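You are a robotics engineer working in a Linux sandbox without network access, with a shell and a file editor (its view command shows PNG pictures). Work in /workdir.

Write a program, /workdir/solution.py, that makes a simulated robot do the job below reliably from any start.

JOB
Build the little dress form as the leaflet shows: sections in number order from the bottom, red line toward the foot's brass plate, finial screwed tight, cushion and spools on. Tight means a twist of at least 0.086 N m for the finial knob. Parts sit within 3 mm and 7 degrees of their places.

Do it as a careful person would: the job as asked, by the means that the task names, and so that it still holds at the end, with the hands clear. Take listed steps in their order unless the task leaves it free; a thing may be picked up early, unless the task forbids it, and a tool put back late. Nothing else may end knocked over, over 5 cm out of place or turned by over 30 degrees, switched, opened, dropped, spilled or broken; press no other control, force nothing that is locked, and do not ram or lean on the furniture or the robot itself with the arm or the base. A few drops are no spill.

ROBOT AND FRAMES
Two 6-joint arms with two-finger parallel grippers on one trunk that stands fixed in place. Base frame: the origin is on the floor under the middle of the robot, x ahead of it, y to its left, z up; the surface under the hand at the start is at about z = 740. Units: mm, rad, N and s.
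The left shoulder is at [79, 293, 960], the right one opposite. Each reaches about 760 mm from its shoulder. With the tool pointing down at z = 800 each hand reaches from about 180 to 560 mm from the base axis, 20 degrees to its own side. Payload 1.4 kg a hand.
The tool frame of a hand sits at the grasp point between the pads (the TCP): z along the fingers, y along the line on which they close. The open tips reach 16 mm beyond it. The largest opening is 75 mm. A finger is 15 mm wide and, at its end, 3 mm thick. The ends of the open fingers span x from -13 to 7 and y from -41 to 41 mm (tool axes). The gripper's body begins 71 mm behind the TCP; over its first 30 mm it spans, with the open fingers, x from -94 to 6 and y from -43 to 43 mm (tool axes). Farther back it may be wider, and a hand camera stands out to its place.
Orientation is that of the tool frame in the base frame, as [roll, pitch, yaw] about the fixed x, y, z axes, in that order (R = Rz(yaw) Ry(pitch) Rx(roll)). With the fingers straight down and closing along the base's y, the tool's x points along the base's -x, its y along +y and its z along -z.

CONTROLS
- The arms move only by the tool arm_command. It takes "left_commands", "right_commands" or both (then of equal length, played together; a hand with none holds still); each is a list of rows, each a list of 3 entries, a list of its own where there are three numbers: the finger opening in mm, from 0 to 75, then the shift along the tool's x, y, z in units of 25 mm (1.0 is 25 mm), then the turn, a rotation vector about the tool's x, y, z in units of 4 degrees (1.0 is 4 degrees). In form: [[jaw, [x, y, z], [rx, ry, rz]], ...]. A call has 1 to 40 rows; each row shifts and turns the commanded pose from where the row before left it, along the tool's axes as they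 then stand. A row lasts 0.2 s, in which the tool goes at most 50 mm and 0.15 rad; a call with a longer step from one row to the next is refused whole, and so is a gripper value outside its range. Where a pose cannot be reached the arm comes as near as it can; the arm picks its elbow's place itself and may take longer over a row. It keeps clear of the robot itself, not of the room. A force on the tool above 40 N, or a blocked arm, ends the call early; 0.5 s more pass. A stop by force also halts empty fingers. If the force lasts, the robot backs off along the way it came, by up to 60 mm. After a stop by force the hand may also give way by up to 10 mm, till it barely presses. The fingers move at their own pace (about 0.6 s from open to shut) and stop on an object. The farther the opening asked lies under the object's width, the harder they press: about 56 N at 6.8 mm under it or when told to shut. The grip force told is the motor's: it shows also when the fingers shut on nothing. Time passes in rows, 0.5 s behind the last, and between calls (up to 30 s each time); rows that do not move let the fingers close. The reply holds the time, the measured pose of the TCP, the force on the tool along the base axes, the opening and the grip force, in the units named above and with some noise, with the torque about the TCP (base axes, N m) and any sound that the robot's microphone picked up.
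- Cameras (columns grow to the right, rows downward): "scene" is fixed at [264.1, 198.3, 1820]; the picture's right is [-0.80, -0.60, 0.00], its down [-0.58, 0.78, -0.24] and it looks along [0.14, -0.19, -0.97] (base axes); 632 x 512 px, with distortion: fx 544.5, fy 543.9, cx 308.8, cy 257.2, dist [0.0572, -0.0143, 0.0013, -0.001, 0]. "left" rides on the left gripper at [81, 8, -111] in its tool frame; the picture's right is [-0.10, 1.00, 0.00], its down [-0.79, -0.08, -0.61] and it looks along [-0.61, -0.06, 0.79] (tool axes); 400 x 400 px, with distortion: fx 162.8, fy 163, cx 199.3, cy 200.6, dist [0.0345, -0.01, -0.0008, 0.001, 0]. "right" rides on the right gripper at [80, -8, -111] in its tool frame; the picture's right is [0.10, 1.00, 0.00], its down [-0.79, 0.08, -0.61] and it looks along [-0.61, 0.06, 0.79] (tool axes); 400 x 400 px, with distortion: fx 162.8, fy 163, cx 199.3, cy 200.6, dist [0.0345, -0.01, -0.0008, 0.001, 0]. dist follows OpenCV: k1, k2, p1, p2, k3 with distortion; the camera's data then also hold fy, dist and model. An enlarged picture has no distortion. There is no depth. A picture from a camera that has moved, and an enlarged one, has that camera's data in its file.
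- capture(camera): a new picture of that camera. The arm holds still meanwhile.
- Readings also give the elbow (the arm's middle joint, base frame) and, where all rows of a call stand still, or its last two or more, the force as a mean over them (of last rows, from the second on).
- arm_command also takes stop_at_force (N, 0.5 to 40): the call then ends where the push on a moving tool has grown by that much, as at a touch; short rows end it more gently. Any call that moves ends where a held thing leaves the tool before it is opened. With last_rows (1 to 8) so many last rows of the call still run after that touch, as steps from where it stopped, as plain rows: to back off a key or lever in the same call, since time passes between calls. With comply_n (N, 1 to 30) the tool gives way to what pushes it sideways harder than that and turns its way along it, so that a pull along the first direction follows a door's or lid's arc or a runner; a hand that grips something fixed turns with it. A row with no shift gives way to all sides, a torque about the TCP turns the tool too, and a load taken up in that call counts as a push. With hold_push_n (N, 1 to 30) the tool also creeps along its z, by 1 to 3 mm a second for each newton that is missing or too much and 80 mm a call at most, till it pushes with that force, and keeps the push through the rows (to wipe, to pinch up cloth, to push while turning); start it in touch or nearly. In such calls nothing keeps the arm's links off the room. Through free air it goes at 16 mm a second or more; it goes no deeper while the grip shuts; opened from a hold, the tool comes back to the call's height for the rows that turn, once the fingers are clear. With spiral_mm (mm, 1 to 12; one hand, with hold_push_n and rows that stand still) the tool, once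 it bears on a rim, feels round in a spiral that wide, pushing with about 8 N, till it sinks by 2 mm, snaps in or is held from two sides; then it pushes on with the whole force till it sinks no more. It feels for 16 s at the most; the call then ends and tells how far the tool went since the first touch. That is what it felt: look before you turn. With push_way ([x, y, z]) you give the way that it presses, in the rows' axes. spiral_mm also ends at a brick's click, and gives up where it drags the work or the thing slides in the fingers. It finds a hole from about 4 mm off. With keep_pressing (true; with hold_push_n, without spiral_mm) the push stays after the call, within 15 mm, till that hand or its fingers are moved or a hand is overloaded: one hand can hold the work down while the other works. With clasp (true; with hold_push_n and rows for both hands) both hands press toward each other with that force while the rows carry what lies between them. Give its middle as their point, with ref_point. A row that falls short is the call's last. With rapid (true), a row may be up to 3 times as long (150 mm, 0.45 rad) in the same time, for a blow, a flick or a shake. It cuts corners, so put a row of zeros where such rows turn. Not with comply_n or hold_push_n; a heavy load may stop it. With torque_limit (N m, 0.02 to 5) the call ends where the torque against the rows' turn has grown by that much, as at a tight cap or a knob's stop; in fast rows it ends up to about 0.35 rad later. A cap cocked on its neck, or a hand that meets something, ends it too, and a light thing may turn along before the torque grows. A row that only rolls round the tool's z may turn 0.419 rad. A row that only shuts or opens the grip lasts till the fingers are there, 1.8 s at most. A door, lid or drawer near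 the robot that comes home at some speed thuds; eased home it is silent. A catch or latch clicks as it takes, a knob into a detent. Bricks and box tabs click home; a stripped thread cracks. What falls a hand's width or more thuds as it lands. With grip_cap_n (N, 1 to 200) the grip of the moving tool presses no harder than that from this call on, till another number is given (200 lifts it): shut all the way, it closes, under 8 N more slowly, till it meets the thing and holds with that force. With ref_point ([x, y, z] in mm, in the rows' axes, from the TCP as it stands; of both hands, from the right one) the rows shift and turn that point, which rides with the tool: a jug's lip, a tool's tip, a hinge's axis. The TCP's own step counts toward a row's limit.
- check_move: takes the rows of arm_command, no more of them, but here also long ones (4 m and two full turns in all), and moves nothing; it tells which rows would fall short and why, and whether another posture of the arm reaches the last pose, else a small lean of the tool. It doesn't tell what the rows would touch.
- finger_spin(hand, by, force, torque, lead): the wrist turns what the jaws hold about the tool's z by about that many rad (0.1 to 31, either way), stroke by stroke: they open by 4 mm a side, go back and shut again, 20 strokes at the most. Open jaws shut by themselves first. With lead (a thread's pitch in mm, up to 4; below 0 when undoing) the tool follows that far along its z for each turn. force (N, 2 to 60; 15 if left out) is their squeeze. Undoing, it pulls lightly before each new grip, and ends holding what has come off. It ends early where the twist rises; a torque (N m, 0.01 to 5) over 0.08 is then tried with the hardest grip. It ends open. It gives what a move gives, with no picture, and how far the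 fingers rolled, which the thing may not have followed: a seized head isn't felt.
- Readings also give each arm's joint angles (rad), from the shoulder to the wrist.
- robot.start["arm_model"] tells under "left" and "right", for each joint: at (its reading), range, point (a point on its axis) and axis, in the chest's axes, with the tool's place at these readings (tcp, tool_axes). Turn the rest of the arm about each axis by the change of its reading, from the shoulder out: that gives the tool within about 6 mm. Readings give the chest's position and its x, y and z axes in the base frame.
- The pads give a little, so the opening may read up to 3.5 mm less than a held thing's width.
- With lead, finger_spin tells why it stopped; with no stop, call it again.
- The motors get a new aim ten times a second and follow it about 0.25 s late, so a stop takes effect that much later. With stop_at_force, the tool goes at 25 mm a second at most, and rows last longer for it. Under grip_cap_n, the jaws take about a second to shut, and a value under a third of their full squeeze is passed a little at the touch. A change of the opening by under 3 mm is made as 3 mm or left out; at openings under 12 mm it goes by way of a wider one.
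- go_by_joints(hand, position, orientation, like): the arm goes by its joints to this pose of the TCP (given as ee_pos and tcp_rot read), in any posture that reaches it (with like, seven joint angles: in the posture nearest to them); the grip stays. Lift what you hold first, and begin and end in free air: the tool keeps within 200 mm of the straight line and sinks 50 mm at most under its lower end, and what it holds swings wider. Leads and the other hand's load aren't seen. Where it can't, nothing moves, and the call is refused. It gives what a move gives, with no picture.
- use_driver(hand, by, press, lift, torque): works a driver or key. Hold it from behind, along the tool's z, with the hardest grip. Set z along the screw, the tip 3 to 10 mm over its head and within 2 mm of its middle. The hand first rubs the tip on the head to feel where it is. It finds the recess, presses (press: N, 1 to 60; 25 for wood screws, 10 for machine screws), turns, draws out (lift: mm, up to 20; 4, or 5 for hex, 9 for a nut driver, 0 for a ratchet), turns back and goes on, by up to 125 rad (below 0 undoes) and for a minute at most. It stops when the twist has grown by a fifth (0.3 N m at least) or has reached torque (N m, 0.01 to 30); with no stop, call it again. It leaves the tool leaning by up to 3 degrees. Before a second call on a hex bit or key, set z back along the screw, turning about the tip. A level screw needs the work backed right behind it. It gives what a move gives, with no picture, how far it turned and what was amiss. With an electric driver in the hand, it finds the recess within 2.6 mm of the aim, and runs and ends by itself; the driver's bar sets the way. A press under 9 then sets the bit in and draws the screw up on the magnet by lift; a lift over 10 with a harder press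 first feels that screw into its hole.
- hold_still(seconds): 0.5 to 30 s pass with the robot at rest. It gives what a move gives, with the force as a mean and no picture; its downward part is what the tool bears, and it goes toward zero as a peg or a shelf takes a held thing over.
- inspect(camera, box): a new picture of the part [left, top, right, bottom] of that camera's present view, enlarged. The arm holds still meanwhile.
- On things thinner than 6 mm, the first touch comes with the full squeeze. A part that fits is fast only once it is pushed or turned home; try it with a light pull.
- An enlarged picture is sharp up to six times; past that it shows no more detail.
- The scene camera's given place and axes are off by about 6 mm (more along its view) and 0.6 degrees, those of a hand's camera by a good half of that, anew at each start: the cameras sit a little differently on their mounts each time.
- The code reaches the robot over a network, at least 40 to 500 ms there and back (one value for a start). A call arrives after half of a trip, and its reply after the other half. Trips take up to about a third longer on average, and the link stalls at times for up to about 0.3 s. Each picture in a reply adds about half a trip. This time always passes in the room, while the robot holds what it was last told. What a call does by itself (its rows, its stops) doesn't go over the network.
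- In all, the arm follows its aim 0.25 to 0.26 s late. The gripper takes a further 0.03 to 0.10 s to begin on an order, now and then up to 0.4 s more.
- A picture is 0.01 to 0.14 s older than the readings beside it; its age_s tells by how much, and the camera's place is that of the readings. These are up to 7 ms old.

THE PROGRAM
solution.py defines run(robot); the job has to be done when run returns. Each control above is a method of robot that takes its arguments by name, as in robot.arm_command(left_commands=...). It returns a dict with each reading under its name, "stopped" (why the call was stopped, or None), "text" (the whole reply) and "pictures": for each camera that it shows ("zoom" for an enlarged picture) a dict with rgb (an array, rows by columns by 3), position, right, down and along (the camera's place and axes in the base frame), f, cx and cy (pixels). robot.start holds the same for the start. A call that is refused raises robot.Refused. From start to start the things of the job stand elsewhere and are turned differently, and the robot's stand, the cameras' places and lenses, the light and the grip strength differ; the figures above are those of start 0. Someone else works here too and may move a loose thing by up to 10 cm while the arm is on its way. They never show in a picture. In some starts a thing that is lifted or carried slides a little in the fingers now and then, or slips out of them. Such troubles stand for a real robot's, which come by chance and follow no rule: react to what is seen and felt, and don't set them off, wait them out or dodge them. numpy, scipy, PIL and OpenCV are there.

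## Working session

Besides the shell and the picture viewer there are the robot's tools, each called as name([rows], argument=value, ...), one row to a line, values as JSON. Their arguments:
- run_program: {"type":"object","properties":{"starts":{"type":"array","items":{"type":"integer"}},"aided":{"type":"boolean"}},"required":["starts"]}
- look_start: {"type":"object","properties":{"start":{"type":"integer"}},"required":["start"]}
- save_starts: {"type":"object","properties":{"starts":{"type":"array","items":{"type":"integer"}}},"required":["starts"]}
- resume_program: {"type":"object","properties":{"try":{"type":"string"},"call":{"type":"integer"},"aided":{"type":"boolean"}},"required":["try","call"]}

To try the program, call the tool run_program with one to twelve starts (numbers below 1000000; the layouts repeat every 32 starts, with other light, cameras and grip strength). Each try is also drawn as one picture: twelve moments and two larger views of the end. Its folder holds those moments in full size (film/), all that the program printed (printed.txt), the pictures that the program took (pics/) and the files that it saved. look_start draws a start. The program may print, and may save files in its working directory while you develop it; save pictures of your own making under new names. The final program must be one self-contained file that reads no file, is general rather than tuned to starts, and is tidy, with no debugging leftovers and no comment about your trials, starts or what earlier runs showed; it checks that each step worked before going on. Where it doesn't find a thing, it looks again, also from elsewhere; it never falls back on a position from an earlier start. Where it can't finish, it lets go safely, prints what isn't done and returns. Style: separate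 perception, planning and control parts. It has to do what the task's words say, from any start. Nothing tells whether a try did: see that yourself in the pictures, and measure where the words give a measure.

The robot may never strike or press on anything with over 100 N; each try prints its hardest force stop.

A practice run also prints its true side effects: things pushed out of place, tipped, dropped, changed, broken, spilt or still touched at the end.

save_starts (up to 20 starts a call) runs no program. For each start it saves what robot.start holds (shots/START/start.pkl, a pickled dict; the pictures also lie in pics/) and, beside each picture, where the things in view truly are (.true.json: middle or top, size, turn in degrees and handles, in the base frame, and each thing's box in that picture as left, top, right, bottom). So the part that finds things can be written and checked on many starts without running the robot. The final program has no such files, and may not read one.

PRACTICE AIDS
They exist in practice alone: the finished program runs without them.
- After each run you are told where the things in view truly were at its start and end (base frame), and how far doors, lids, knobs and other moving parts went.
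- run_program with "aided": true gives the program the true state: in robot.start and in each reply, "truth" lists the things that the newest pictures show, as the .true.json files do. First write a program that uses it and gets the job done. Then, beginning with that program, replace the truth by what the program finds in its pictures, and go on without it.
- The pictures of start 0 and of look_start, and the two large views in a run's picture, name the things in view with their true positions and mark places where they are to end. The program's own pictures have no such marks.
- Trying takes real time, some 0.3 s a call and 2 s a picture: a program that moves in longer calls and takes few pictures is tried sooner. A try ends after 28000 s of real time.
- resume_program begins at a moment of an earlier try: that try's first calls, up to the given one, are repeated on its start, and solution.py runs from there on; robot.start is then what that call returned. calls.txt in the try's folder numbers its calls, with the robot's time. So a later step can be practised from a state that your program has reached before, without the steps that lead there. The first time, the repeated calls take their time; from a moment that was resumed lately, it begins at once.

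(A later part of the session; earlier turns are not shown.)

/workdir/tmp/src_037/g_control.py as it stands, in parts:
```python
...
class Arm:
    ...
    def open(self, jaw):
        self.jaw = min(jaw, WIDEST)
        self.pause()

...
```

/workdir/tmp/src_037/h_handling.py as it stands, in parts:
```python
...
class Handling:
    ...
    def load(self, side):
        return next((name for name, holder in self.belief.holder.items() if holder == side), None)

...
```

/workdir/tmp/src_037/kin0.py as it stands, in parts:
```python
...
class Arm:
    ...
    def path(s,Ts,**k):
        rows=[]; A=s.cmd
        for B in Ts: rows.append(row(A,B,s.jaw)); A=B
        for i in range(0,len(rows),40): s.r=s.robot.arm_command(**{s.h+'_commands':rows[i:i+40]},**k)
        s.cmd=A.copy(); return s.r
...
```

```bash
cd /workdir && cat src/i_building.py src/j_job.py
```

```text
from h_handling import *

# ======================================================================================================
# Skills: fitting parts and tightening the finial
# ======================================================================================================

# How far the top of the form may shift and turn while the finial is turned, and the finial against that top.
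SWAYING, ON_STUD = np.array([1.0, 1.0, 0.3, 0.004, 0.004, 0.08]), np.array([0.5, 0.5, 0.6, 0.015, 0.015, 0.01])
# How far a part may lie from under the place where it slipped out.
DROPPED = np.array([3.0, 3.0, 4.0, 0.1, 0.1, 0.06])
# How hard a part is pressed home.
PUSH = 3.0
# How high the finial stands over its seat when its thread begins to take.
THREAD = 6.0
# Turning the finial twists the form: first by the play of its joints, then like a spring of about 0.6 N m a rad.
PLAY_TWIST, TIGHT_TWIST, MOST_TWIST = 0.27, 0.5, 0.57
# What the wrist must feel beyond the free running of the finial, in N m: well over the 0.086 that count as tight.
TIGHT_TORQUE = 0.12
# Swings of the form's top that leave each joint in the middle of its play.
SWAYS = (0.22, -0.18, 0.14, -0.1, 0.06, -0.03, 0.0)


def support_of(name):
    return "foot" if name in ORDER[1:5] else "shoulder" if name == "finial" else ORDER[ORDER.index(name) - 1]


class Building(Handling):
    """Puts held parts on the form by sight, and works the finial."""

    def seat_of(self, name):
        """The pose in which a part sits on the one under it; of alike ones, that nearest to its present turn."""
        under = support_of(name)
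        seat = self.belief.where(under) @ inv(PLACES[under][0]) @ PLACES[name][0]
        step = 1e-3 if name in ROUND else math.pi / 2 if name == "pole" else math.tau
        if under == "pole":
            quarters = round(heading(inv(seat) @ self.belief.where("foot")) / (math.pi / 2))
            seat = seat @ pose(rz(quarters * math.pi / 2))
        return seat @ pose(rz(step * round(heading(inv(seat) @ self.belief.where(name)) / step)))

    def offset(self, name):
        """The twist from a part's seat to where it is."""
        return twist(inv(self.seat_of(name)) @ self.belief.where(name))

    def over_seat(self, name, height, turn=0.0):
        """The tool pose that holds a part at a height over its seat."""
        return self.seat_of(name) @ pose(rz(turn), UP * height) @ inv(self.belief.poses[name])

    def watch(self, side, name, spread=ON_FORM / 2, both=False):
        """Measures a part and, if it shows, the one under it, which may have moved by a spread."""
        eye, under = self.eyes[side], support_of(name)
        points = [carry(T, SHAPES[name].vertices) for T in (self.belief.where(name), self.seat_of(name))]
        if under != "foot":
            vertices = SHAPES[under].vertices
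            points.append(carry(self.belief.where(under), vertices[vertices[:, 2] > SHAPES[under].height - 48]))
        view = eye.zoom(np.vstack(points), 25 if under == "foot" else 8)
        if not any(eye.measure(view, name, 0.4, IN_HAND * scale) for scale in (0.33, 1, 3, 7)):
            raise Setback(f"the {name} doesn't show where it should")
        if not any(eye.measure(view, under, 0.4, spread * scale) for scale in ((1, 3, 8) if both else (1,))) and both:
            raise Setback(f"the {under} doesn't show where it should")

    def align(self, side, name, height):
        """Brings a held part to a height right over its seat."""
        for _ in range(4):
            self.arms[side].ease(self.over_seat(name, height))
            self.watch(side, name)
            note("align", self.offset(name) * [1, 1, 1, 57, 57, 57])
            if norm(self.offset(name)[:2]) < 1.1:
                break

    def lower(self, side, name, floor):
        """Wiggles a part in at its entry, and on down to a height over its seat."""
        arm, entry = self.arms[side], PLACES[name][1]
        height, stuck = self.offset(name)[2], 0
        while height > floor + 0.8 and stuck < 2:
            aim = floor - 0.5 if height < entry - 5 else max(entry - 2.5, floor - 0.5)
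            heights = np.linspace(height, aim, int(abs(height - aim) / 2.2) + 2)[1:]
            arm.wiggle([self.over_seat(name, h) for h in heights], PUSH)
            stuck += self.offset(name)[2] > height - 1.5
            height = self.offset(name)[2]
            note("down", aim, self.offset(name)[:3], "force", arm.force)
        arm.relax()

    def fit(self, move):
        """Puts the held part on the form. The finial is only started on its thread."""
        name, side = move.name, move.side
        arm, belief, entry = self.arms[side], self.belief, PLACES[name][1]
        floor = THREAD * (name == "finial")
        self.hover(side, move.target @ inv(belief.poses[name]), entry + 26, entry + 18, entry + 12)
        self.check_load(side)
        self.watch(side, name, ON_FORM * 2, both=True)
        for _ in range(3):
            self.align(side, name, entry + 6)
            self.lower(side, name, floor)
            if name == "finial":
                arm.trace([self.over_seat(name, floor - 2, -0.1 * (k + 1)) for k in range(10)])
            self.watch(side, name)
            note("seated", self.offset(name) * [1, 1, 1, 57, 57, 57])
            if self.offset(name)[2] < max(entry - 4, floor + 0.8):
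                break
            if name == "finial":
                arm.trace([self.over_seat(name, entry + 2, 0.1 * (k + 1)) for k in range(10)])
            arm.glide(self.over_seat(name, entry + 8), 25)
        else:
            raise Setback(f"the {name} won't go on")
        seat = self.seat_of(name) @ shift(0, 0, floor)
        self.let_go(side)
        belief.put_on(name, support_of(name), seat, ON_FORM * 2)
        self.rise(side, 28)
        if not self.seated(side, name):
            raise Setback(f"the {name} doesn't sit right")

    def seated(self, side, name):
        self.watch(side, name)
        offset = self.offset(name) - [0, 0, THREAD * (name == "finial"), 0, 0, 0]
        note("left", offset * [1, 1, 1, 57, 57, 57])
        return norm(offset[:2]) < 2.5 and abs(offset[2]) < 2.0 and norm(offset[3:]) < 0.1

    def lose(self, name):
        """A part that slips out over its seat may well have dropped onto it, or onto what sticks up there."""
        aside = self.offset(name)[:2] if self.belief.on_foot(name) and support_of(name) in self.built else [99, 99]
        if norm(aside) < max(6, 0.6 * SHAPES[name].radius):
            height = 2 if norm(aside) < 3 else min(PLACES[name][1], 12) - 2
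            self.belief.put_on(name, support_of(name), self.seat_of(name) @ shift(*aside, height), DROPPED)
        else:
            self.belief.forget(name)

    def form_twist(self, side):
        """Looks at the top of the form; gives how far it is twisted clockwise against the foot."""
        eye, height = self.eyes[side], np.clip(self.offset("finial")[2], 0, THREAD + 1)
        view = eye.zoom(np.vstack([carry(self.belief.where(name), SHAPES[name].vertices)
                                   for name in ("shoulder", "finial")]), 8)
        if not any(eye.measure(view, "shoulder", 0.4, SWAYING * scale) for scale in (1, [3] * 3 + [1] * 3, 6)):
            raise Setback("the shoulder doesn't show where it should")
        self.belief.put_on("finial", "shoulder", self.seat_of("finial") @ shift(0, 0, height), ON_STUD)
        if not any(eye.measure(view, "finial", 0.35, ON_STUD * scale) for scale in (0, [2, 2, 5, 1, 1, 0])):
            raise Setback("the finial doesn't show where it should")
        turned = -heading(inv(self.belief.where("foot")) @ self.belief.where("shoulder"))
        note("twist", math.degrees(turned), "height", self.offset("finial")[2], self.arms[side].force, float(self.arms[side].torque[2]))
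        return turned

    def round_finial(self, strokes, azimuth):
        """The pose of a hand that is to grip the finial from an azimuth."""
        return pose(rz(azimuth), self.belief.where("finial")[:3, 3]) @ strokes.grasp.hand

    def come_to_finial(self):
        """Brings an open hand round the finial; gives the strokes that it can make there."""
        plans = [self.planner.plan_strokes(side) for side in sorted(SIDES, key=lambda side: side != self.busy)]
        strokes = next((plan for plan in plans if plan), None)
        if strokes is None:
            raise Setback("no hand can turn the finial")
        side, middle = strokes.side, (strokes.first + strokes.last) / 2
        self.arms[side].jaw = strokes.grasp.opening
        self.hover(side, self.round_finial(strokes, middle), 28, 20, 10)
        self.form_twist(side)
        self.arms[side].glide(self.round_finial(strokes, middle))
        return strokes, middle

    def grip_finial(self, strokes, now, azimuth):
        """Swings the open hand round the finial to an azimuth and grips. Gives its pose against the form's axis."""
        side, arm = strokes.side, self.arms[strokes.side]
        if abs(azimuth - now) > 0.01:
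            arm.trace([self.round_finial(strokes, a) for a in np.linspace(now, azimuth, 13)[1:]], 200)
        for _ in range(3):
            self.form_twist(side)
            T = self.round_finial(strokes, azimuth)
            note("knob", arm.miss(T))
            if norm(arm.miss(T) / [2.5, 2.5, 1.5]) < 1:
                break
            arm.ease(T)
        hand = inv(pose(rz(azimuth), self.belief.where("finial")[:3, 3])) @ self.belief.hand(side)
        hand[1, 3] = 0
        arm.shut(FULL_GRIP)
        if abs(arm.gap - strokes.grasp.width + 1) > 3:
            raise Setback("the fingers didn't close on the finial")
        return hand

    def turn_finial(self, side, hand, start, end, share):
        """Carries the gripped finial round the form's axis between two azimuths; gives the form's twist.

        The top of the form is expected to turn along by a share of that.
        """
        centre = [*self.belief.where("foot")[:2, 3], self.belief.where("finial")[2, 3] - 0.3]
        azimuths = np.linspace(start, end, int(abs(end - start) / 0.1) + 2)[1:]
        self.arms[side].trace([pose(rz(azimuth), centre) @ hand for azimuth in azimuths], torque_limit=0.3)
        self.belief.poses["shoulder"] = self.belief.poses["shoulder"] @ pose(rz(share * (end - start)))
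        return self.form_twist(side)

    def stroke(self, strokes, hand, step, running):
        """Turns the gripped finial in steps till the stroke ends or it is tight, then lets the form unwind.

        Gives the hand's azimuth and whether the finial is tight. Adds to the torques felt while it runs free.
        """
        side, azimuth, turned, tight = strokes.side, strokes.first, 0.0, False
        while azimuth > strokes.last + 0.01 and not tight:
            loaded = turned > PLAY_TWIST + 0.04
            start, azimuth = azimuth, max(azimuth - (0.12 if loaded else step), strokes.last)
            turned = self.turn_finial(side, hand, start, azimuth, 0.4 * loaded)
            torque = self.arms[side].torque[2]
            if turned < PLAY_TWIST + 0.04:
                running.append(torque)
            tight = turned > (TIGHT_TWIST if torque - np.median(running or [0.05]) > TIGHT_TORQUE else MOST_TWIST)
        if turned > PLAY_TWIST + 0.04:
            note("LOADED", math.degrees(turned), float(torque), float(np.median(running or [0.05])), tight)
            start, azimuth = azimuth, min(azimuth + turned - PLAY_TWIST, strokes.first)
            self.turn_finial(side, hand, start, azimuth, 1.0)
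        return azimuth, tight

    def tighten(self):
        """Screws the finial down stroke by stroke, with care in the first strokes and near its seat."""
        strokes, azimuth = self.come_to_finial()
        side, heights, running, tight = strokes.side, [], [], False
        while not tight:
            hand = self.grip_finial(strokes, azimuth, strokes.first)
            heights.append(self.offset("finial")[2])
            if len(heights) > 10 and heights[-11] - heights[-1] < 0.5:
                raise Setback("the finial doesn't go down")
            step = 0.2 if heights[-1] < 0.45 else 0.45 if len(heights) < 2 or heights[-1] < 0.9 else math.pi
            azimuth, tight = self.stroke(strokes, hand, step, running)
            self.arms[side].open(strokes.grasp.opening)
        self.form_twist(side)
        self.rise(side, 28)
        if self.offset("finial")[2] > 1.5:
            raise Setback("the finial jams above its seat")

    def straighten(self):
        """Sways the form by its tight finial less and less, till its top is in line with the foot."""
        strokes, azimuth = self.come_to_finial()
        side, hand = strokes.side, self.grip_finial(strokes, azimuth, azimuth)
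        turned = self.form_twist(side)
        for count, wanted in enumerate(SWAYS + (0.0,) * 3):
            if count < len(SWAYS) or abs(turned) > 0.025:
                start, azimuth = azimuth, float(np.clip(azimuth + turned + wanted, strokes.last, strokes.first))
                turned = self.turn_finial(side, hand, start, azimuth, 1.0)
        self.arms[side].open(strokes.grasp.opening)
        self.rise(side, 28)
        return strokes

    def review(self, strokes):
        """Looks over the whole form from a step back; gives each part's twist from its place on the foot."""
        side, belief, eye = strokes.side, self.belief, self.eyes[strokes.side]
        middle = (strokes.first + strokes.last) / 2
        self.hover(side, shift(*rz(middle) @ [-70, 0, 0]) @ self.round_finial(strokes, middle), 0, -20)
        for name in ORDER[ORDER.index("hem board"):ORDER.index("shoulder")]:
            belief.put_on(name, "foot", belief.where("foot") @ PLACES[name][0], SWAYING)
        offsets = {}
        for names in (ORDER[:5], ORDER[5:]):
            view = eye.zoom(np.vstack([carry(belief.where(name), SHAPES[name].vertices) for name in names]), 8)
            for name in names:
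                if eye.measure(view, name, 0.35, ON_FORM):
                    offsets[name] = twist(inv(belief.where("foot") @ PLACES[name][0]) @ belief.where(name))
                    note("review", name, offsets[name] * [1, 1, 1, 57, 57, 57])
        return offsets
from i_building import *

# ======================================================================================================
# The job
# ======================================================================================================

MOST_TRIES = 8


class Job(Building):
    """Decides from the state of the work what comes next, and tries again after a setback."""

    def __init__(self, robot):
        super().__init__(robot)
        self.handy, self.tight, self.straight = set(), False, False
        self.tries, self.moves = collections.Counter(), collections.defaultdict(list)

    def plan(self, name, way, ghosts=(), away_from=None):
        return self.planner.plan(name, way, ghosts, self.moves[name], away_from)

    def begin(self, move):
        """Should the move fail, its grasp is less likely to be chosen again."""
        self.moves[move.name].append(move)
        self.approach(move)

    def shift_part(self, move):
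        self.begin(move)
        if move.way == "slide":
            self.slide(move)
        else:
            self.pick(move)
            self.set_down(move.side, move.target)
        self.moves[move.name].clear()

    def stage(self, name):
        """Stands a part on a handier spot of the table, or else moves a neighbour that hems it in."""
        for part in [name] + [other for other in self.planner.neighbours(name) if other not in self.built]:
            moves = [self.plan(part, way, away_from=None if part == name else name) for way in ("lift", "slide")]
            if any(moves):
                return self.shift_part(min(filter(None, moves), key=lambda move: move.cost))
        raise Setback(f"no hand can take the {name}")

    def place_foot(self, name):
        """Stands the foot where both hands reach the top of the form, with its plate toward the robot if that works."""
        move = self.plan(name, "fit")
        if move is None:
            return self.stage(name)
        self.shift_part(move)
        if math.sin(heading(move.target)) < 0 or self.tries["place_foot", name] > 1:
            self.built.append(name)

    def make_handy(self, name):
        """Sees to it that a part can be taken for building once the form has grown to its place."""
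        if self.tries["make_handy", name] > 3 or self.plan(name, "fit", ORDER[1:ORDER.index(name)]):
            self.handy.add(name)
        else:
            self.stage(name)

    def add(self, name):
        move = self.plan(name, "fit")
        if move is None:
            return self.stage(name)
        self.begin(move)
        if not (self.belief.on_foot(name) and self.seated(move.side, name)):
            self.pick(move)
            self.fit(move)
        self.built.append(name)

    def find(self, name):
        """A bare foot that has been moved is stood on its site again."""
        if self.built == [name]:
            self.built.clear()
        self.search()

    def fasten(self, name):
        self.tighten()
        self.tight = True

    def finish(self, name):
        offsets = self.review(self.straighten())
        turns = [abs(offset[5]) for part, offset in offsets.items() if part in SECTIONS + ["hem board", "shoulder"]]
        if len(turns) < 5 or ndimage.median_filter(turns, 3, mode="mirror").max() > 0.08:
            raise Setback("the form isn't seen to be straight")
        self.straight = True

    def next_step(self):
        """The next thing to do and the part that it is about, or None when all is done."""
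        left = [name for name in ORDER if name not in self.built]
        missing = [name for name in ORDER if name not in self.belief.poses]
        if missing:
            return self.find, missing[0]
        fallen = [name for name in left if self.belief.fallen(name)]
        if fallen:
            return self.stage, fallen[0]
        if "foot" in left:
            blocking = [name for name in left[1:] if self.planner.in_the_way(name)]
            return (self.stage, blocking[0]) if blocking else (self.place_foot, "foot")
        self.planner.site = self.belief.where("foot").copy()
        awkward = [name for name in left if name not in self.handy]
        if awkward:
            return self.make_handy, min(awkward, key=lambda name: self.belief.where(name)[0, 3])
        if left:
            return self.add, left[0]
        if not self.tight:
            return self.fasten, "finial"
        return None if self.straight else (self.finish, "finial")

    def attempt(self, action, *arguments):
        try:
            action(*arguments)
        except (Setback, ValueError, LookupError) as setback:
            print("Setback:", setback)
            note("SETBACK", str(setback) if isinstance(setback, Setback) else "CRASH " + __import__("traceback").format_exc())
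            return False
        return True

    def work(self):
        while step := self.next_step():
            key = step[0].__name__, step[1]
            self.tries[key] += 1
            note("=====", *key)
            if self.tries[key] > MOST_TRIES:
                break
            if not self.attempt(*step) and not any(self.attempt(self.recover) for _ in range(4)):
                break
        if self.busy and self.load(self.busy):
            self.attempt(self.unload, self.busy)

    def report(self):
        left = [name for name in ORDER if name not in self.built]
        undone = (f"not on the form: {', '.join(left)}" if left else "the finial isn't tight" if not self.tight
                  else None if self.straight else "the form isn't seen to be straight")
        print(f"Not finished: {undone}." if undone else "The dress form is built and its finial is tight.")


def run(robot):
    job = Job(robot)
    if job.attempt(job.survey):
        job.work()
        job.attempt(job.park)
    job.report()
```

```bash
cd /workdir && cat src/f_planning.py
```

```text
from e_eyes import *

# ======================================================================================================
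# Planning
# ======================================================================================================

# Each part in the leaflet's order: its place on the foot, and how far above that it starts to engage.
PLACES = {"foot": (shift(0, 0, 0), 0.0), "blue spool": (shift(-PIN, 0, 12), 34.4), "cushion": (shift(0, 0, 12), 20.0),
          "yellow spool": (shift(PIN, 0, 12), 34.4), "pole": (shift(0, 0, 14), 18.0),
          "hem board": (shift(0, 0, 94), 12.7),
          **{name: (shift(0, 0, 112 + SECTION * i), PEG) for i, name in enumerate(SECTIONS + ["shoulder"])},
          "neck": (shift(0, 0, 280), 25.8), "finial": (shift(0, 0, 298), 7.8)}
ORDER = list(PLACES)
TILTS = (0.1, 0.25, 0.38, 0.48, 0.58, 0.68, 0.76, 0.82, 0.87, 0.92, 0.97, 1.02, 1.05, 1.08, 1.13, 1.18, 1.23, 1.3)
AZIMUTHS = np.arange(24) * math.tau / 24
HOVER = 45.0
# The middle of a wrist camera's housing, and how far that stands out sideways and downward.
CAMERA_BODY, CAMERA_RADIUS, CAMERA_DEPTH = (0, 0, -6), 21.0, 17.0

Hold = collections.namedtuple("Hold", "height cost azimuths x roll", defaults=(AZIMUTHS, 0.0, 0.0))
Grasp = collections.namedtuple("Grasp", "hand width opening cost")
Move = collections.namedtuple("Move", "name way side grasp target cost")
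Strokes = collections.namedtuple("Strokes", "side grasp first last")


def holds_of(name, firm):
    """Where a part can be pinched. The first hold is the firm one; those with a roll reach the farthest."""
    lengthwise, square_on, base = [0, math.pi], np.arange(4) * math.pi / 2, SHAPES[name].height - PEG
    pegs = [Hold(base + height, cost - r / 2, x=x, roll=roll)
            for x, r in PEGS for height, cost, roll in ((1.2, 5, 0), (2.2, 8, 0.3))]
    spool = [Hold(12, 0), Hold(18, 0.5), Hold(24, 1.5), Hold(27, 4)]
    holds = {
        "foot": [Hold(14.5, 0, square_on)],
        "pole": [Hold(82.2, 1, square_on), Hold(58, 0)],
        "blue spool": spool, "yellow spool": spool,
        "cushion": [Hold(3, 0), Hold(7, 1.5)],
        "neck": [Hold(3, 0), Hold(7, 0.5), Hold(11, 1.5)],
        "finial": [Hold(2.8, 0), Hold(14, 0.5), Hold(18, 5, roll=0.55)],
        "hem board": [Hold(4, 0, lengthwise), *pegs],
        "shoulder": [Hold(24, 0), Hold(30, 1), Hold(37, 2)],
    }.get(name, [Hold(3, 0, lengthwise), *pegs])
    return holds[:1] if firm else holds


@functools.lru_cache(None)
def grasps_of(name, side, firm):
    """Hand poses in the frame of an upright part. Firm ones are good for building with, and for lifting the foot."""
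    grasps, skin = [], SHAPES[name].skin
    for height, cost, azimuths, x, roll in holds_of(name, firm):
        within = skin[(skin[:, 2] > height - 0.5) & (skin[:, 2] < height + 16)]
        if x or name == "foot":
            within = within[norm(within[:, :2] - [x, 0], axis=1) < 15]
        if name == "foot":
            within = np.pad(square(10), ((0, 0), (0, 1)))
        tilts = TILTS[:4] if firm and name == "foot" else TILTS[-8:] if roll else TILTS
        for azimuth in azimuths:
            across = (within - [x, 0, 0]) @ rz(azimuth)[:, 1]
            width, middle = np.ptp(across), (across.min() + across.max()) / 2
            shorts = [0.0] if firm or width < 25 or name == "pole" else [0.0, 0.12 * width, 0.22 * width]
            for tilt, short, turn in itertools.product(tilts, shorts, {roll, -roll}):
                if width < WIDEST - 7 and (not short or tilt > 0.7):
                    past = -0.5 if x and roll else 6 * math.sin(tilt) - 8 * math.cos(tilt) - short
                    edge = [x, 0, height] + rz(azimuth) @ [past, middle, 0]
                    hand = tool(edge, azimuth, tilt) @ pose(rz(turn)) @ shift(-FINGER_FRONT, 0, -TIP)
                    grasps.append(Grasp(hand, width, min(width + (8 if roll else 20), WIDEST),
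                                        cost + 20 * short / width + 2 * abs(tilt - 0.4)))
    return [grasp for grasp in grasps if headroom(side, grasp.hand, grasp.opening, low=True) > 3]


def grasps_when_fallen(name, side, T):
    """Hand poses with level fingers, in the frame of a part that lies at a pose. Narrow places are the best."""
    centre, grasps = carry(T, SHAPES[name].centre), []
    points = carry(T, SHAPES[name].skin) - centre
    axis = T[:3, 2] if abs(T[2, 2]) < 0.85 else T[:3, 0]
    shares = (0, -0.2, 0.2) + {"pole": (-0.33, 0.33), "shoulder": (-0.5, 0.5)}.get(name, ())
    for azimuth in math.atan2(axis[1], axis[0]) + AZIMUTHS[::2 if name in ROUND and T[2, 2] < -0.85 else 6]:
        turned = points @ rz(azimuth)
        for x in np.ptp(turned[:, 0]) * np.array(shares):
            within = turned[abs(turned[:, 0] - x) < 8]
            width, (_, y, z) = np.ptp(within[:, 1]), (within.min(0) + within.max(0)) / 2
            for tilt, height in itertools.product((-0.7, -0.6, -0.45, -0.3, -0.15, 0.1, 0.4, 0.6, 0.75, 0.88), (0, 4)):
                hand = tool(centre + rz(azimuth) @ [x, y, z + height], azimuth, tilt) @ shift(-1, 0, -9)
                if width < WIDEST - 7 and headroom(side, shift(0, 0, -TABLE) @ hand, width + 20, low=True) > 3:
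                    cost = abs(x) / 15 + height / 4 + width / 12
                    grasps.append(Grasp(inv(T) @ hand, width, min(width + 20, WIDEST), cost))
    return grasps


def hooks_of_cushion():
    """Poses of a shut hand, rolled on its side, with a fingertip just over the far half of the cushion."""
    ways = itertools.product(AZIMUTHS, (0, 6, -6, 11, -11), (0.9, 1.0, 1.1, 1.2), (1.57, -1.57))
    return [Grasp(tool(rz(azimuth) @ [21, aside, 23.2], azimuth, tilt) @ pose(rz(roll), -UP * TIP),
                  0.0, 0.0, 5 + 3 * tilt + abs(aside) / 8) for azimuth, aside, tilt, roll in ways]


def headroom(side, T, gap, low):
    """How far a hand, at one or many poses, stays above the plane z = 0. With low, the fingertips may touch it."""
    corners = [(x, y * (gap / 2 + w), z, 1) for x, w, z in ((7, 3, TIP), (-4.5, 3, TIP), (-94, 23, -53), (12, 23, -58))
               for y in (-1, 1)] + [MOUNT[side] @ [*CAMERA_BODY, 1]]
    return (T[..., 2, :] @ np.array(corners).T + ([30 * low] * 4 + [0] * 4 + [-CAMERA_DEPTH])).min(-1)


def box_distance(*beyond):
    """Distance to a box, from how far points lie beyond it along each axis."""
    beyond = np.array(beyond)
    return np.sqrt((np.maximum(beyond, 0) ** 2).sum(0)) + np.minimum(beyond.max(0), 0)


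def rod_distance(points, a, b, radius):
    share = np.clip((points - a) @ (b - a) / ((b - a) @ (b - a)), 0, 1)
    return norm(points - a - share[:, None] * (b - a), axis=1) - radius


def finger_distance(points, gap):
    """Distance from points in the tool's frame to the fingers."""
    x, y, z = points.T
    levels, *faces = np.array(FINGER).T
    back, inner, outer = (np.interp(z, levels, face) for face in faces)
    y = abs(y) - gap / 2
    return box_distance(np.maximum(x - FINGER_FRONT, 0.74 * (back - x)), np.maximum(inner - y, y - outer),
                        np.maximum(z - TIP, levels[0] - z))


def body_distance(points, side, gap):
    """Distance from points in the tool's frame to the palm, the motor and the camera."""
    x, y, z = points.T
    palm = box_distance(abs(x + 42) - 52, abs(y) - max(45, gap / 2 + 24), abs(z + 80) - 22)
    motor = rod_distance(points, np.array([-44, 0, -101.0]), -HAND, 36)
    camera = carry(MOUNT[side], CAMERA_BODY)
    stalk = rod_distance(points, np.array([-20, 0, -135.0]), camera, 9)
    return np.min([palm, motor, stalk, norm(points - camera, axis=1) - CAMERA_RADIUS], 0)


def own_body():
    """Points on the bench that the arms stand on, and on their columns."""
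    across = np.arange(-520, 520, 9)
    bench = [(163, y, z) for y in across for z in range(760, 857, 9)] + [(x, y, 857) for y in across for x in range(64, 164, 9)]
    return np.vstack([bench] + [np.pad(disc(60), ((0, 0), (0, 1))) + shoulder + UP * z
                                for shoulder in SHOULDER.values() for z in range(-100, 50, 12)])


class Room:
    """The things to keep clear of, as points."""

    def __init__(self, belief, fixtures, things):
        self.belief = belief
        self.points = np.vstack([fixtures] + [carry(T, SHAPES[name].skin) for name, T in things])
        self.tall = self.points[self.points[:, 2] > TABLE + 70][::3]

    def clearance(self, side, q, gap, load=None, low=False):
        """The least distance from an arm and its load (name, pose in the hand) to anything.

        With low, the fingertips and the load may come down to the table.
        """
        T = self.belief.hand(side, q)
        offsets = self.points - carry(T, [0, 0, -70])
        points = carry(inv(T), self.points[np.einsum("ij,ij->i", offsets, offsets) < 190 ** 2])
        least = [60.0, headroom(side, shift(0, 0, -TABLE) @ T, gap, low)]
        if len(points):
            least += [finger_distance(points, gap).min(), body_distance(points, side, gap).min() - 3]
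        if load and not low:
            shape = SHAPES[load[0]]
            least.append(carry(T @ load[1], shape.vertices)[:, 2].min() - TABLE)
            if len(points):
                x, y, z = carry(inv(load[1]), points).T
                a, b, c = np.maximum(shape.high, -shape.low)
                rim = (np.hypot(x / a, y / b) - 1.05) * b
                least.append(box_distance(rim, np.maximum(z - c, -z)).min())
        if len(self.tall):
            _, _, elbow, wrist, knuckle, _ = chain(side, q)[1]
            least += [rod_distance(self.tall, a, b, 48).min() for a, b in ((elbow, wrist), (wrist, knuckle))]
        return min(least)

    def reaches(self, side, T, gap, rise):
        """The clearance on the way straight down to a tool pose from a height; below zero if out of reach."""
        least = 60.0
        for height in (0, rise, rise / 2):
            q, margin = self.belief.readings_for(side, shift(0, 0, height) @ T)
            if margin < 0.03:
                return -1.0
            least = min(least, self.clearance(side, q, gap, low=True), 4 + 60 * margin)
            if least < 0:
                break
        return least

    def route(self, side, start, goal, gap, load=None):
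        """Joint postures that lead from start to goal clear of everything, or None.

        The shortest way through a web of postures is checked leg by leg, and a blocked leg is taken out of the web.
        """
        random = np.random.default_rng(0)
        for wanted, strays in ((24, 0), (12, 20), (5, 40)):
            nodes = [start, goal] + [posture(side, bearing, 250, 1000, 0, 0.3) for bearing in (-0.5, 0.0, 0.5)]
            for end in (start, goal):
                T = forward(side, end)
                inward = (SHOULDER[side] - T[:3, 3]) * [1, 1, 0]
                steps = [inward * pull + UP * rise for pull in (0, 0.15, 0.35) for rise in (0, 35, 90, 160, 250)][1:]
                steps += list(random.normal(size=(strays, 3)) * 35 + 0.08 * inward + UP * 35)
                nodes += [q for q, margin in (joints(side, shift(*step) @ T) for step in steps) if margin > 0.05]
            room = np.array([self.clearance(side, q, gap, load) for q in nodes])
            marks = np.array([carry(forward(side, q), [(0, 0, 0), (80, 0, -110), (-90, 0, -60)]) for q in nodes])
            lengths = norm(marks[:, None] - marks[None], axis=3).max(2)
            usable = (room > wanted) | (np.arange(len(nodes)) < 2)
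            web = (lengths + 15) * np.outer(usable, usable)

            @functools.lru_cache(None)
            def free(a, b):
                shares = np.linspace(0, 1, int(lengths[a, b] / (6 + wanted / 2)) + 3)[1:-1]
                return all(self.clearance(side, nodes[a] + share * (nodes[b] - nodes[a]), gap, load)
                           >= min(wanted, room[a] - 2 + 0.15 * share * lengths[a, b],
                                  room[b] - 2 + 0.15 * (1 - share) * lengths[a, b])
                           for share in shares[np.argsort(abs(shares - 0.5))])

            while (onward := dijkstra(web, indices=1, return_predecessors=True)[1])[0] >= 0:
                way = [0]
                while way[-1] != 1:
                    way.append(onward[way[-1]])
                blocked = next(((a, b) for a, b in zip(way, way[1:]) if not free(a, b)), None)
                if blocked is None:
                    return [nodes[i] for i in way[1:]]
                web[blocked], web[blocked[::-1]] = 0, 0
        return None


def posture(side, bearing, distance, height, turn, tilt):
    """Joints for a hand at a bearing and distance from its shoulder; the right arm mirrors the left."""
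    sign = SIDES[side]
    position = SHOULDER[side] * [1, 1, 0] + rz(sign * bearing) @ [distance, 0, height]
    return joints(side, tool(position, sign * (bearing + turn), tilt))[0]


def crowding(clearance):
    """What it costs to work with little room."""
    return 12 / clearance if clearance > 3 else math.inf


class Planner:
    """Chooses the site for the form, and which hand takes a part how and where to."""

    def __init__(self, belief, top, fixtures):
        self.belief, self.fixtures = belief, np.vstack([fixtures, own_body()])
        self.free = cv2.distanceTransform(top.astype(np.uint8), cv2.DIST_L2, 5) * CELL
        sites = [standing(x, y, -math.pi / 2) for x in (345, 330, 360) for y in (0, -25, 25, -50, 50)]
        rim = np.pad(oval(100, 70), ((0, 0), (0, 1)))
        self.site = max(sites, key=lambda T: min(self.elbow_room(carry(T, rim)).min(), 20))

    def elbow_room(self, points):
        """How far points of the table are from its edges and from things that aren't parts."""
        return self.free[cells_of(points)]

    def room(self, *left_out, ghosts=()):
        """The room as believed, with ghosts of parts where they are to end."""
        things = [(name, T) for name, T in self.belief.poses.items()
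                  if name not in left_out and name not in self.belief.holder]
        return Room(self.belief, self.fixtures, things + [(name, self.site @ PLACES[name][0]) for name in ghosts])

    def in_the_way(self, name):
        """Whether a part lies where the foot is to stand or where the hands work round it."""
        x, y, _ = carry(inv(self.site) @ self.belief.where(name), SHAPES[name].vertices).T
        return np.hypot(x / 112, y / 85).min() < (1.6 if name == "pole" else 1)

    def neighbours(self, name):
        """The parts that lie near a part or near the hand's way to it, nearest first."""
        now = self.belief.where(name)[:3, 3]
        inward = min(((shoulder - now) * [1, 1, 0] for shoulder in SHOULDER.values()), key=norm)
        gaps = {other: rod_distance(T[None, :3, 3], now, now + inward * 90 / norm(inward), SHAPES[other].radius)[0]
                for other, T in self.belief.poses.items() if other != name}
        return sorted((other for other in gaps if gaps[other] < SHAPES[name].radius + 45), key=gaps.get)

    def places_on_form(self, name):
        """The poses, all alike, in which a part may end."""
        if name == "foot":
            return [(standing(*self.site[:2, 3], -math.pi / 2), 0.0), (standing(*self.site[:2, 3], math.pi / 2), 8.0)]
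        turns = 24 if name in ROUND else 4 if name == "pole" else 1
        return [(self.site @ PLACES[name][0] @ pose(rz(math.tau * k / turns)), 0.0) for k in range(turns)]

    def places_inward(self, name, side):
        """Poses nearer to a shoulder to which a part can be slid without meeting anything."""
        shape, now = SHAPES[name], self.belief.where(name)
        inward = (SHOULDER[side] - now[:3, 3]) * [1, 1, 0]
        others, places = cKDTree(self.room(name).points[:, :2]), []
        for length, swing in itertools.product((90, 60, 35), (0, 0.35, -0.35, 0.7, -0.7)):
            step = rz(swing) @ inward * length / norm(inward)
            swept = np.vstack([carry(now, shape.vertices) + step * share for share in np.linspace(0.2, 1, 9)])
            if norm(inward) > 540 and others.query(swept[:, :2])[0].min() > 10 and self.elbow_room(swept).min() > 5:
                places.append((shift(*step) @ now, abs(swing) + 60 / length))
        return places

    def places_on_table(self, name, side, away_from=None, radius=None):
        """Free spots near a part or at a radius from the shoulder, and turns there, that suit building with it."""
        shape, now = SHAPES[name], self.belief.where(name)
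        spots = MAP_POINTS[::8, ::8].reshape(-1, 3)
        away = spots - SHOULDER[side]
        distance, bearing = norm(away[:, :2], axis=1), np.arctan2(away[:, 1], away[:, 0])
        others = self.room(name, ghosts=["foot"]).points
        others = cKDTree(others[others[:, 2] < TABLE + 60, :2])
        space = np.minimum(others.query(spots[:, :2], distance_upper_bound=200)[0], self.elbow_room(spots))
        space -= shape.size / 2 if lean(now) > 0.5 else shape.radius
        unhandy = abs(distance - radius) / 50 if radius else abs(distance - 380) / 200
        costs = (norm(spots - now[:3, 3], axis=1) / 250 + 45 / np.clip(space, 1, 60) + unhandy
                 + np.maximum(260 - norm(spots - self.site[:3, 3], axis=1), 0) / 25)
        if away_from:
            costs[norm(spots - self.belief.where(away_from)[:3, 3], axis=1) < 230] = math.inf
        costs[(space < 18) | (distance < 230) | (distance > 540) | (abs(bearing) > 0.8)] = math.inf
        building = SIDES[side] * math.pi / 2 + heading(self.site)
        places = []
        for _ in range(10):
            best = costs.argmin()
            if costs[best] == math.inf:
                break
            for turn in np.arange(-9, 9) * math.pi / 9:
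                awkward = 0 if name in ROUND or name == "pole" else min(abs(turn) ** 3 / 3, 4)
                places.append((standing(*spots[best, :2], bearing[best] + turn - building), costs[best] + awkward))
            costs[norm(spots - spots[best], axis=1) < 50] = math.inf
        return places

    def places_leaning(self, name, side):
        """Ways to put down a part that isn't upright. Best are those from which it drops onto its underside.

        Next best is to leave it on its side the other way round: near with its top outward, or far with it inward.
        """
        shape, now, places = SHAPES[name], self.belief.where(name), []
        sense = 1 if now[:2, 2] @ (now[:3, 3] - SHOULDER[side])[:2] < 0 else -1
        spots = [(spot, cost, (spot[:3, 3] - SHOULDER[side])[:2])
                 for radius in (270, 440) for spot, cost in self.places_on_table(name, side, radius=radius)[:36]]
        for azimuth in math.atan2(now[2, 1], now[2, 0]) + AZIMUTHS[::2 if lean(now) > 2.6 else 24]:
            for slant in (0.0, 0.25, 0.5, 0.75, 1.0, 1.15, 1.3, 1.5, 1.75, lean(now)):
                rest = shape.resting(ry(-slant) @ rz(-azimuth))
                end = slant and shape.topples(azimuth, slant + 0.1)
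                for spot, cost, outward in spots:
                    awkward = sense * (3 * spot[:2, 0] @ outward / norm(outward) + (norm(outward) - 355) / 50)
                    lying = 20 + 3 * abs(end - 1.4) + 10 * (end > lean(now) - 1) + awkward
                    places.append((spot @ rest, 0.3 * cost + (lying if end else 5 * slant)))
        return places

    def choices(self, name, way, side, away_from):
        """The grasps, and the targets with their costs, for a way of moving a part."""
        if way == "fit":
            return grasps_of(name, side, True), self.places_on_form(name)
        if self.belief.fallen(name):
            return grasps_when_fallen(name, side, self.belief.where(name)), self.places_leaning(name, side) * (way == "lift")
        if way == "slide":
            grasps = grasps_of(name, side, False) if name == "foot" else hooks_of_cushion() if name == "cushion" else []
            return grasps, self.places_inward(name, side) if grasps else []
        return grasps_of(name, side, False), [] if name == "foot" else self.places_on_table(name, side, away_from)

    def best_end(self, name, side, hand, width, fitting, targets, room, budget):
        """The cheapest of some targets for a part with a hand at a pose in its frame, and its cost."""
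        rise = PLACES[name][1] + 14 if fitting and name != "foot" else 25
        ends, best = [], None
        heights = headroom(side, shift(0, 0, -TABLE) @ np.array([target for target, _ in targets]) @ hand, width + 12, True)
        for (target, cost), height in zip(targets, heights):
            if height < 3 or cost > budget or len(ends) > 40:
                continue
            q, margin = joints(side, shift(0, 0, rise) @ target @ hand)
            if fitting and name == "finial":
                margin = min(margin, joints(side, target @ pose(rz(-1.2), UP * rise) @ hand)[1])
            if margin > 0.02:
                tight = joints(side, shift(0, 0, rise + 25) @ target @ hand)[1] < 0.05
                ends.append((cost + 0.15 * q[5] ** 2 + 0.3 / (margin + 0.1) + 1.5 * tight, target))
        for cost, target in sorted(ends, key=lambda end: end[0])[:12]:
            if cost + 0.2 > budget:
                break
            cost += crowding(room.reaches(side, target @ hand, width + 12, rise))
            if cost < budget:
                best, budget = target, cost
        return best, budget

    def plan(self, name, way, ghosts=(), shunned=(), away_from=None):
        """The best move to "fit" a part, or to "lift" or "slide" it to a handier spot; None if there is none."""
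        now, skin = self.belief.where(name), SHAPES[name].skin
        room, best, best_cost = self.room(name, ghosts=ghosts), None, math.inf
        below = [ghost for ghost in ghosts if ORDER.index(ghost) < ORDER.index(name)]
        goal_room = self.room(name, ghosts=below) if way == "fit" else room
        for side in SIDES:
            grasps, targets = self.choices(name, way, side, away_from)
            targets, options = sorted(targets, key=lambda target: target[1]), []
            for grasp in grasps if targets else []:
                q, margin = joints(side, shift(*(SHOULDER[side] - now[:3, 3]) * [0.02, 0.02, 0]) @ now @ grasp.hand)
                if margin > 0:
                    again = sum(side == other.side and norm(grasp.hand[:3, :3] - other.grasp.hand[:3, :3]) < 0.3
                                for other in shunned)
                    options.append((grasp.cost + 0.15 * q[5] ** 2 + 0.2 / (margin + 0.1) + 2 * again, grasp))
            for cost, grasp in sorted(options, key=lambda option: option[0]):
                if cost + targets[0][1] + 0.6 > best_cost:
                    break
                points = carry(inv(grasp.hand), skin)
                if min(finger_distance(points, grasp.opening).min() - 0.5 + 5 * abs((now @ grasp.hand)[2, 1]),
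                       body_distance(points, side, grasp.opening).min() - 5) < 0:
                    continue
                overreach = max(STRETCHED - 0.25 - self.belief.readings_for(side, now @ grasp.hand)[0][2], 0)
                if overreach and way == "fit":
                    continue
                cost += 30 * overreach + crowding(room.reaches(side, now @ grasp.hand, grasp.opening, HOVER))
                if cost + targets[0][1] < best_cost:
                    target, extra = self.best_end(name, side, grasp.hand, grasp.width, way == "fit", targets,
                                                  goal_room, best_cost - cost)
                    if target is not None:
                        best, best_cost = Move(name, way, side, grasp, target, cost + extra), cost + extra
        note("plan", name, way, best and best.side, best_cost, best and math.acos(-(now @ best.grasp.hand)[2, 2]), best and lean(best.target))
        return best

    def spot_for_load(self, name, side, gap):
        """Where on the table to put a part as it now sits in a hand; None if nowhere."""
        targets = sorted(self.places_on_table(name, side) + self.places_leaning(name, side), key=lambda end: end[1])
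        hand = inv(self.belief.poses[name])
        return self.best_end(name, side, hand, gap, False, targets, self.room(), math.inf)[0] if targets else None

    def plan_strokes(self, side):
        """A grasp of the finial on the form, and the azimuths from and to which a hand can turn it."""
        centre = self.belief.where("finial")[:3, 3]
        bearing = math.atan2(*(centre - SHOULDER[side])[1::-1])
        options = []
        for grasp in grasps_of("finial", side, True):
            if abs(heading(grasp.hand @ pose(DOWN))) < 1e-3:
                poses = {swing: [pose(rz(bearing + sign * swing), centre + UP * rise) @ grasp.hand
                                 for sign in (1, 0, -1) for rise in (-6, 10)] for swing in (0.85, 0.7, 0.55, 0.4)}
                options += [(grasp.cost - 4 * swing, swing, grasp) for swing in poses
                            if all(self.belief.readings_for(side, T)[1] > 0.1 for T in poses[swing])]
        if not options:
            return None
        _, swing, grasp = min(options, key=lambda option: option[0])
        return Strokes(side, grasp, bearing + swing, bearing - swing)
```

```bash
cd /workdir && cat tmp/cover3.py; cat tmp/main_stress.py; cat tmp/main_all.py; cat tmp/t46.py
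```

```text
import sys; sys.path.insert(0,'/workdir/tmp')
from cover2 import *
B=Belief(); K=dict(steep=0.47,reach=30)
X,Y=MAP_POINTS[...,0],MAP_POINTS[...,1]
R=(X>235)&(X<810)&(Y>-640)&(Y<560)&(np.hypot(X-60,abs(Y)-300)<790)
n=cover(LOOKOUTS,**K); rng=np.random.default_rng(0); C=[]
for _ in range(1500):
    l=(round(rng.uniform(-0.9,0.9),2),int(rng.uniform(25,58))*10,int(rng.uniform(97,104))*10,round(rng.uniform(-1.5,1.5),1),round(rng.uniform(0,0.8),2))
    T=tool(SHOULDER['left']*[1,1,0]+rz(l[0])@[l[1],0,l[2]],l[0]+l[3],l[4]); q,m=joints('left',T)
    if m<0.15 or q[2]<STRETCHED+0.05 or T[0,3]>590 or T[1,3]>520 or T[1,3]<-40: continue
    C.append((l,sum(shown_map(s,posture(s,*l),B,**K)*1 for s in SIDES)))
print(len(C)); ns=[n.copy()]
for k in range(3):
    sc=[(0.35**(n+c)[R]).mean() for l,c in C]; o=np.argsort(sc)
    print([(C[i][0],round(sc[i],4)) for i in o[:4]]); n=n+C[o[0]][1]; print(np.bincount(np.minimum(n[R],5).astype(int))/R.sum()); ns.append(n.copy())
draw([ns[0],ns[2]])
KEYS = {v: k for k, v in TRUE.items()}
def truth_of(r, name):
    key = KEYS.get(name, 'spool')
    return [(t['centre'], t['yaw'], t['tilt']) for t in r.truth.values() if key in t['name']]
def dev_main(job, r):
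    start = int(os.getcwd().split('start')[-1]); rng = np.random.default_rng(start + 1000)
    victims = {name: (rng.uniform(0, 1) ** 1.2 * 125, rng.normal() * 0.5, rng.uniform(0, 50)) for name in ORDER[1:] if rng.uniform() < 0.4}
    if r.resumed: victims = {}
    def fit(move):
        name, side = move.name, move.side
        if name not in victims: return Building.fit(job, move)
        d, swing, extra = victims.pop(name); arm = job.arms[side]
        way = (job.belief.where(name) - move.target)[:3, 3] * [1, 1, 0]; way = rz(swing) @ way / norm(way) * d
        T = shift(*way) @ move.target @ inv(job.belief.poses[name]); e = PLACES[name][1]
        job.hover(side, T, e + 26 + extra * d / 125, e + 26, e + 18, e + 12)
        note('DROP', name, 'd %.0f' % d, job.belief.where(name)[:3, 3])
        arm.open(arm.gap + 8); arm.pause(); arm.shut(SQUEEZE)
        raise Setback('injected drop')
    def find(name):
        note('STATE', name, truth_of(r, name))
        if job.tries['find', name] > 2: job.tries['find', name] = 99; raise Setback('given up')
        Job.find(job, name); job.tries['find', name] = 0
        note('FOUND', name, truth_of(r, name), carry(job.belief.where(name), SHAPES[name].middle), math.degrees(lean(job.belief.where(name))))
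    find.__name__ = 'find'
    global save
    plain = save
    def save(job, r, tag, index):
        del job.fit, job.find
        try: plain(job, r, tag, index)
        finally: job.fit, job.find = fit, find
    job.fit, job.find = fit, find
    job.tighten = None
    del job.tighten
    def stop():
        step = Job.next_step(job)
        return None if step and step[0].__name__ == 'fasten' else step
    Job_next = Job.next_step
    Job.next_step = lambda self: (lambda step: None if step and step[0].__name__ == 'fasten' else step)(Job_next(self))
    run_all(job, r)
def dev_main(job, r):
    run_all(job, r)
"""re-run identify on the logged zooms of a run:  t46.py 037/1 first_call last_call [x y]  (only spots near x y)"""
import sys,time,re; sys.path.insert(0,'/workdir/tmp')
from replay import *
import copy
run,c0,c1=sys.argv[1],int(sys.argv[2]),int(sys.argv[3]); near=[float(v) for v in sys.argv[4:6]]
d='/workdir/runs/'+run.replace('/','_start')
job,r,Z=load(run,c0); stub=r.robot; B=copy.deepcopy(job.belief.__dict__)
ims=[]
for l in open(d+'/log.txt'):
    m=re.match(r'\[c(\d+) p(\d+) t\d+\] (identify|spot) \[(.*?)\] ([\d.]+)',l)
    if not m or not c0<=int(m[1])<=c1: continue
    c,p=int(m[1]),int(m[2]); spot=np.array([float(v) for v in m[4].split()]); w=float(m[5])
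    if near and np.linalg.norm(spot[:2]-near)>50: continue
    job.belief.__dict__.update(copy.deepcopy(B))
    side=stub.L[c][1]['camera']; eye=job.eyes[side]; arm=job.arms[side]
    last=next(x for n,k,x in stub.L[c::-1] if side+'_joint angles' in x); arm.aim=arm.read_joints(last); arm.take(last)
    pic=dict(stub.L[c][2]['pictures']['zoom']); pic['rgb']=cv2.imread(stub.fs[p-1])[:,:,::-1].copy()
    eye.zoom=lambda *a: eye.develop(pic); r.n,r.pic=c,p
    wanted=set(Z.SHAPES)-set(job.belief.poses); t=time.process_time()
    ok=eye.identify(spot,w,wanted)
    im=cv2.resize(pic['rgb'][:,:,::-1],(400,400)).copy()
    for n in wanted&set(job.belief.poses):
        T=job.belief.where(n); print('   ->',n,Z.carry(T,Z.SHAPES[n].middle),'lean %.0f'%np.degrees(Z.lean(T)),'cpu %.1f'%(time.process_time()-t))
        view=Z.View.of(pic); o=Z.Outline(view,Z.SHAPES[n],job.belief.expect(side,n)[0],[],2,True)
        for u,v in o.pixels: cv2.circle(im,(int(u),int(v)),1,(0,255,0),-1)
    ims.append(im)
ims=ims[:12]
while len(ims)%4: ims.append(np.zeros_like(ims[0]))
cv2.imwrite('/workdir/tmp/o.png',np.vstack([np.hstack(ims[i:i+4]) for i in range(0,len(ims),4)]))
```

```bash
cd /workdir && cat tmp/cover2.py; python3 - <<'E'
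import sys; sys.path.insert(0,'tmp')
import pickle,glob,json
import numpy as np
P=[]
for f in sorted(glob.glob('shots/*/pics/*scene*.true.json')):
    j=json.load(open(f))
    L=j if isinstance(j,list) else j.get('things',j)
    for t in L:
        c=t.get('centre') or t.get('middle')
        if c: P.append((t['name'],c))
print(len(P))
far=[(n,c) for n,c in P if c[0]>680]
for n,c in far: print(n,c)
E
```

```text
import sys,pickle; sys.path.insert(0,'/workdir/src')
from j_job import *
import h_handling
st=pickle.load(open('/workdir/shots/0/start.pkl','rb'))
def shown_map(side,q,B,steep=0.5,reach=38,need=0.97):
    view=View.of(st['pictures'][side]); camera=B.hand(side,q)@B.mount(side)
    T=inv(B.mount(side)); hand=[(s,T) for s in PALM+finger_shapes(75)]
    points=carry(inv(camera),MAP_POINTS+UP*10); pixels=view.project(points)
    h=sample(view.silhouette(hand,4).astype(np.float32),pixels)
    shown=view.holds(pixels,2)&(points[...,2]>30)&(h<0.5)&(camera[2,3]-TABLE>steep*norm(points,axis=2))
    return cv2.blur(shown.astype(np.float32),(int(2*reach/CELL),)*2)>need
def cover(looks,**k):
    B=Belief(); n=np.zeros(MAP_POINTS.shape[:2])
    for side in SIDES:
        for l in looks: n+=shown_map(side,posture(side,*l),B,**k)
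    return n
def draw(ns):
    ims=[]
    for n in ns:
        col=np.array([(0,0,200),(0,140,255),(0,255,255),(0,200,0),(0,120,0),(0,80,0)],np.uint8)[np.minimum(n,5).astype(int)]
        cv2.rectangle(col,(int((-600+800)/CELL),int((240-100)/CELL)),(int((520+800)/CELL),int((780-100)/CELL)),(255,255,255),1)
        ims.append(col[::-1,::-1])
    cv2.imwrite('/workdir/tmp/o.png',cv2.resize(np.vstack(ims),None,fx=1.5,fy=1.5,interpolation=0))
if __name__=='__main__':
    draw([cover(LOOKOUTS),cover(LOOKOUTS,steep=0.42,reach=28)])
    for l in LOOKOUTS:
        q=posture('left',*l); print(l,(forward('left',q)@MOUNT['left'])[:3,3].round(),joints('left',forward('left',q))[1].round(2))
256
short thread spool [718.0, -345.0, 756.0]
turned pole [681.0, 29.0, 786.0]
bust section [710.0, 30.0, 754.0]
pin cushion ring [709.0, 20.0, 750.0]
turned pole [701.0, -64.0, 786.0]
turned pole [693.0, 352.0, 786.0]
short thread spool [737.0, -183.0, 756.0]
turned pole [739.0, 58.0, 786.0]
belly section [710.0, 131.0, 754.0]
waist section [750.0, -506.0, 754.0]
shoulder section [696.0, -51.0, 763.0]
short thread spool [760.0, -429.0, 756.0]
```

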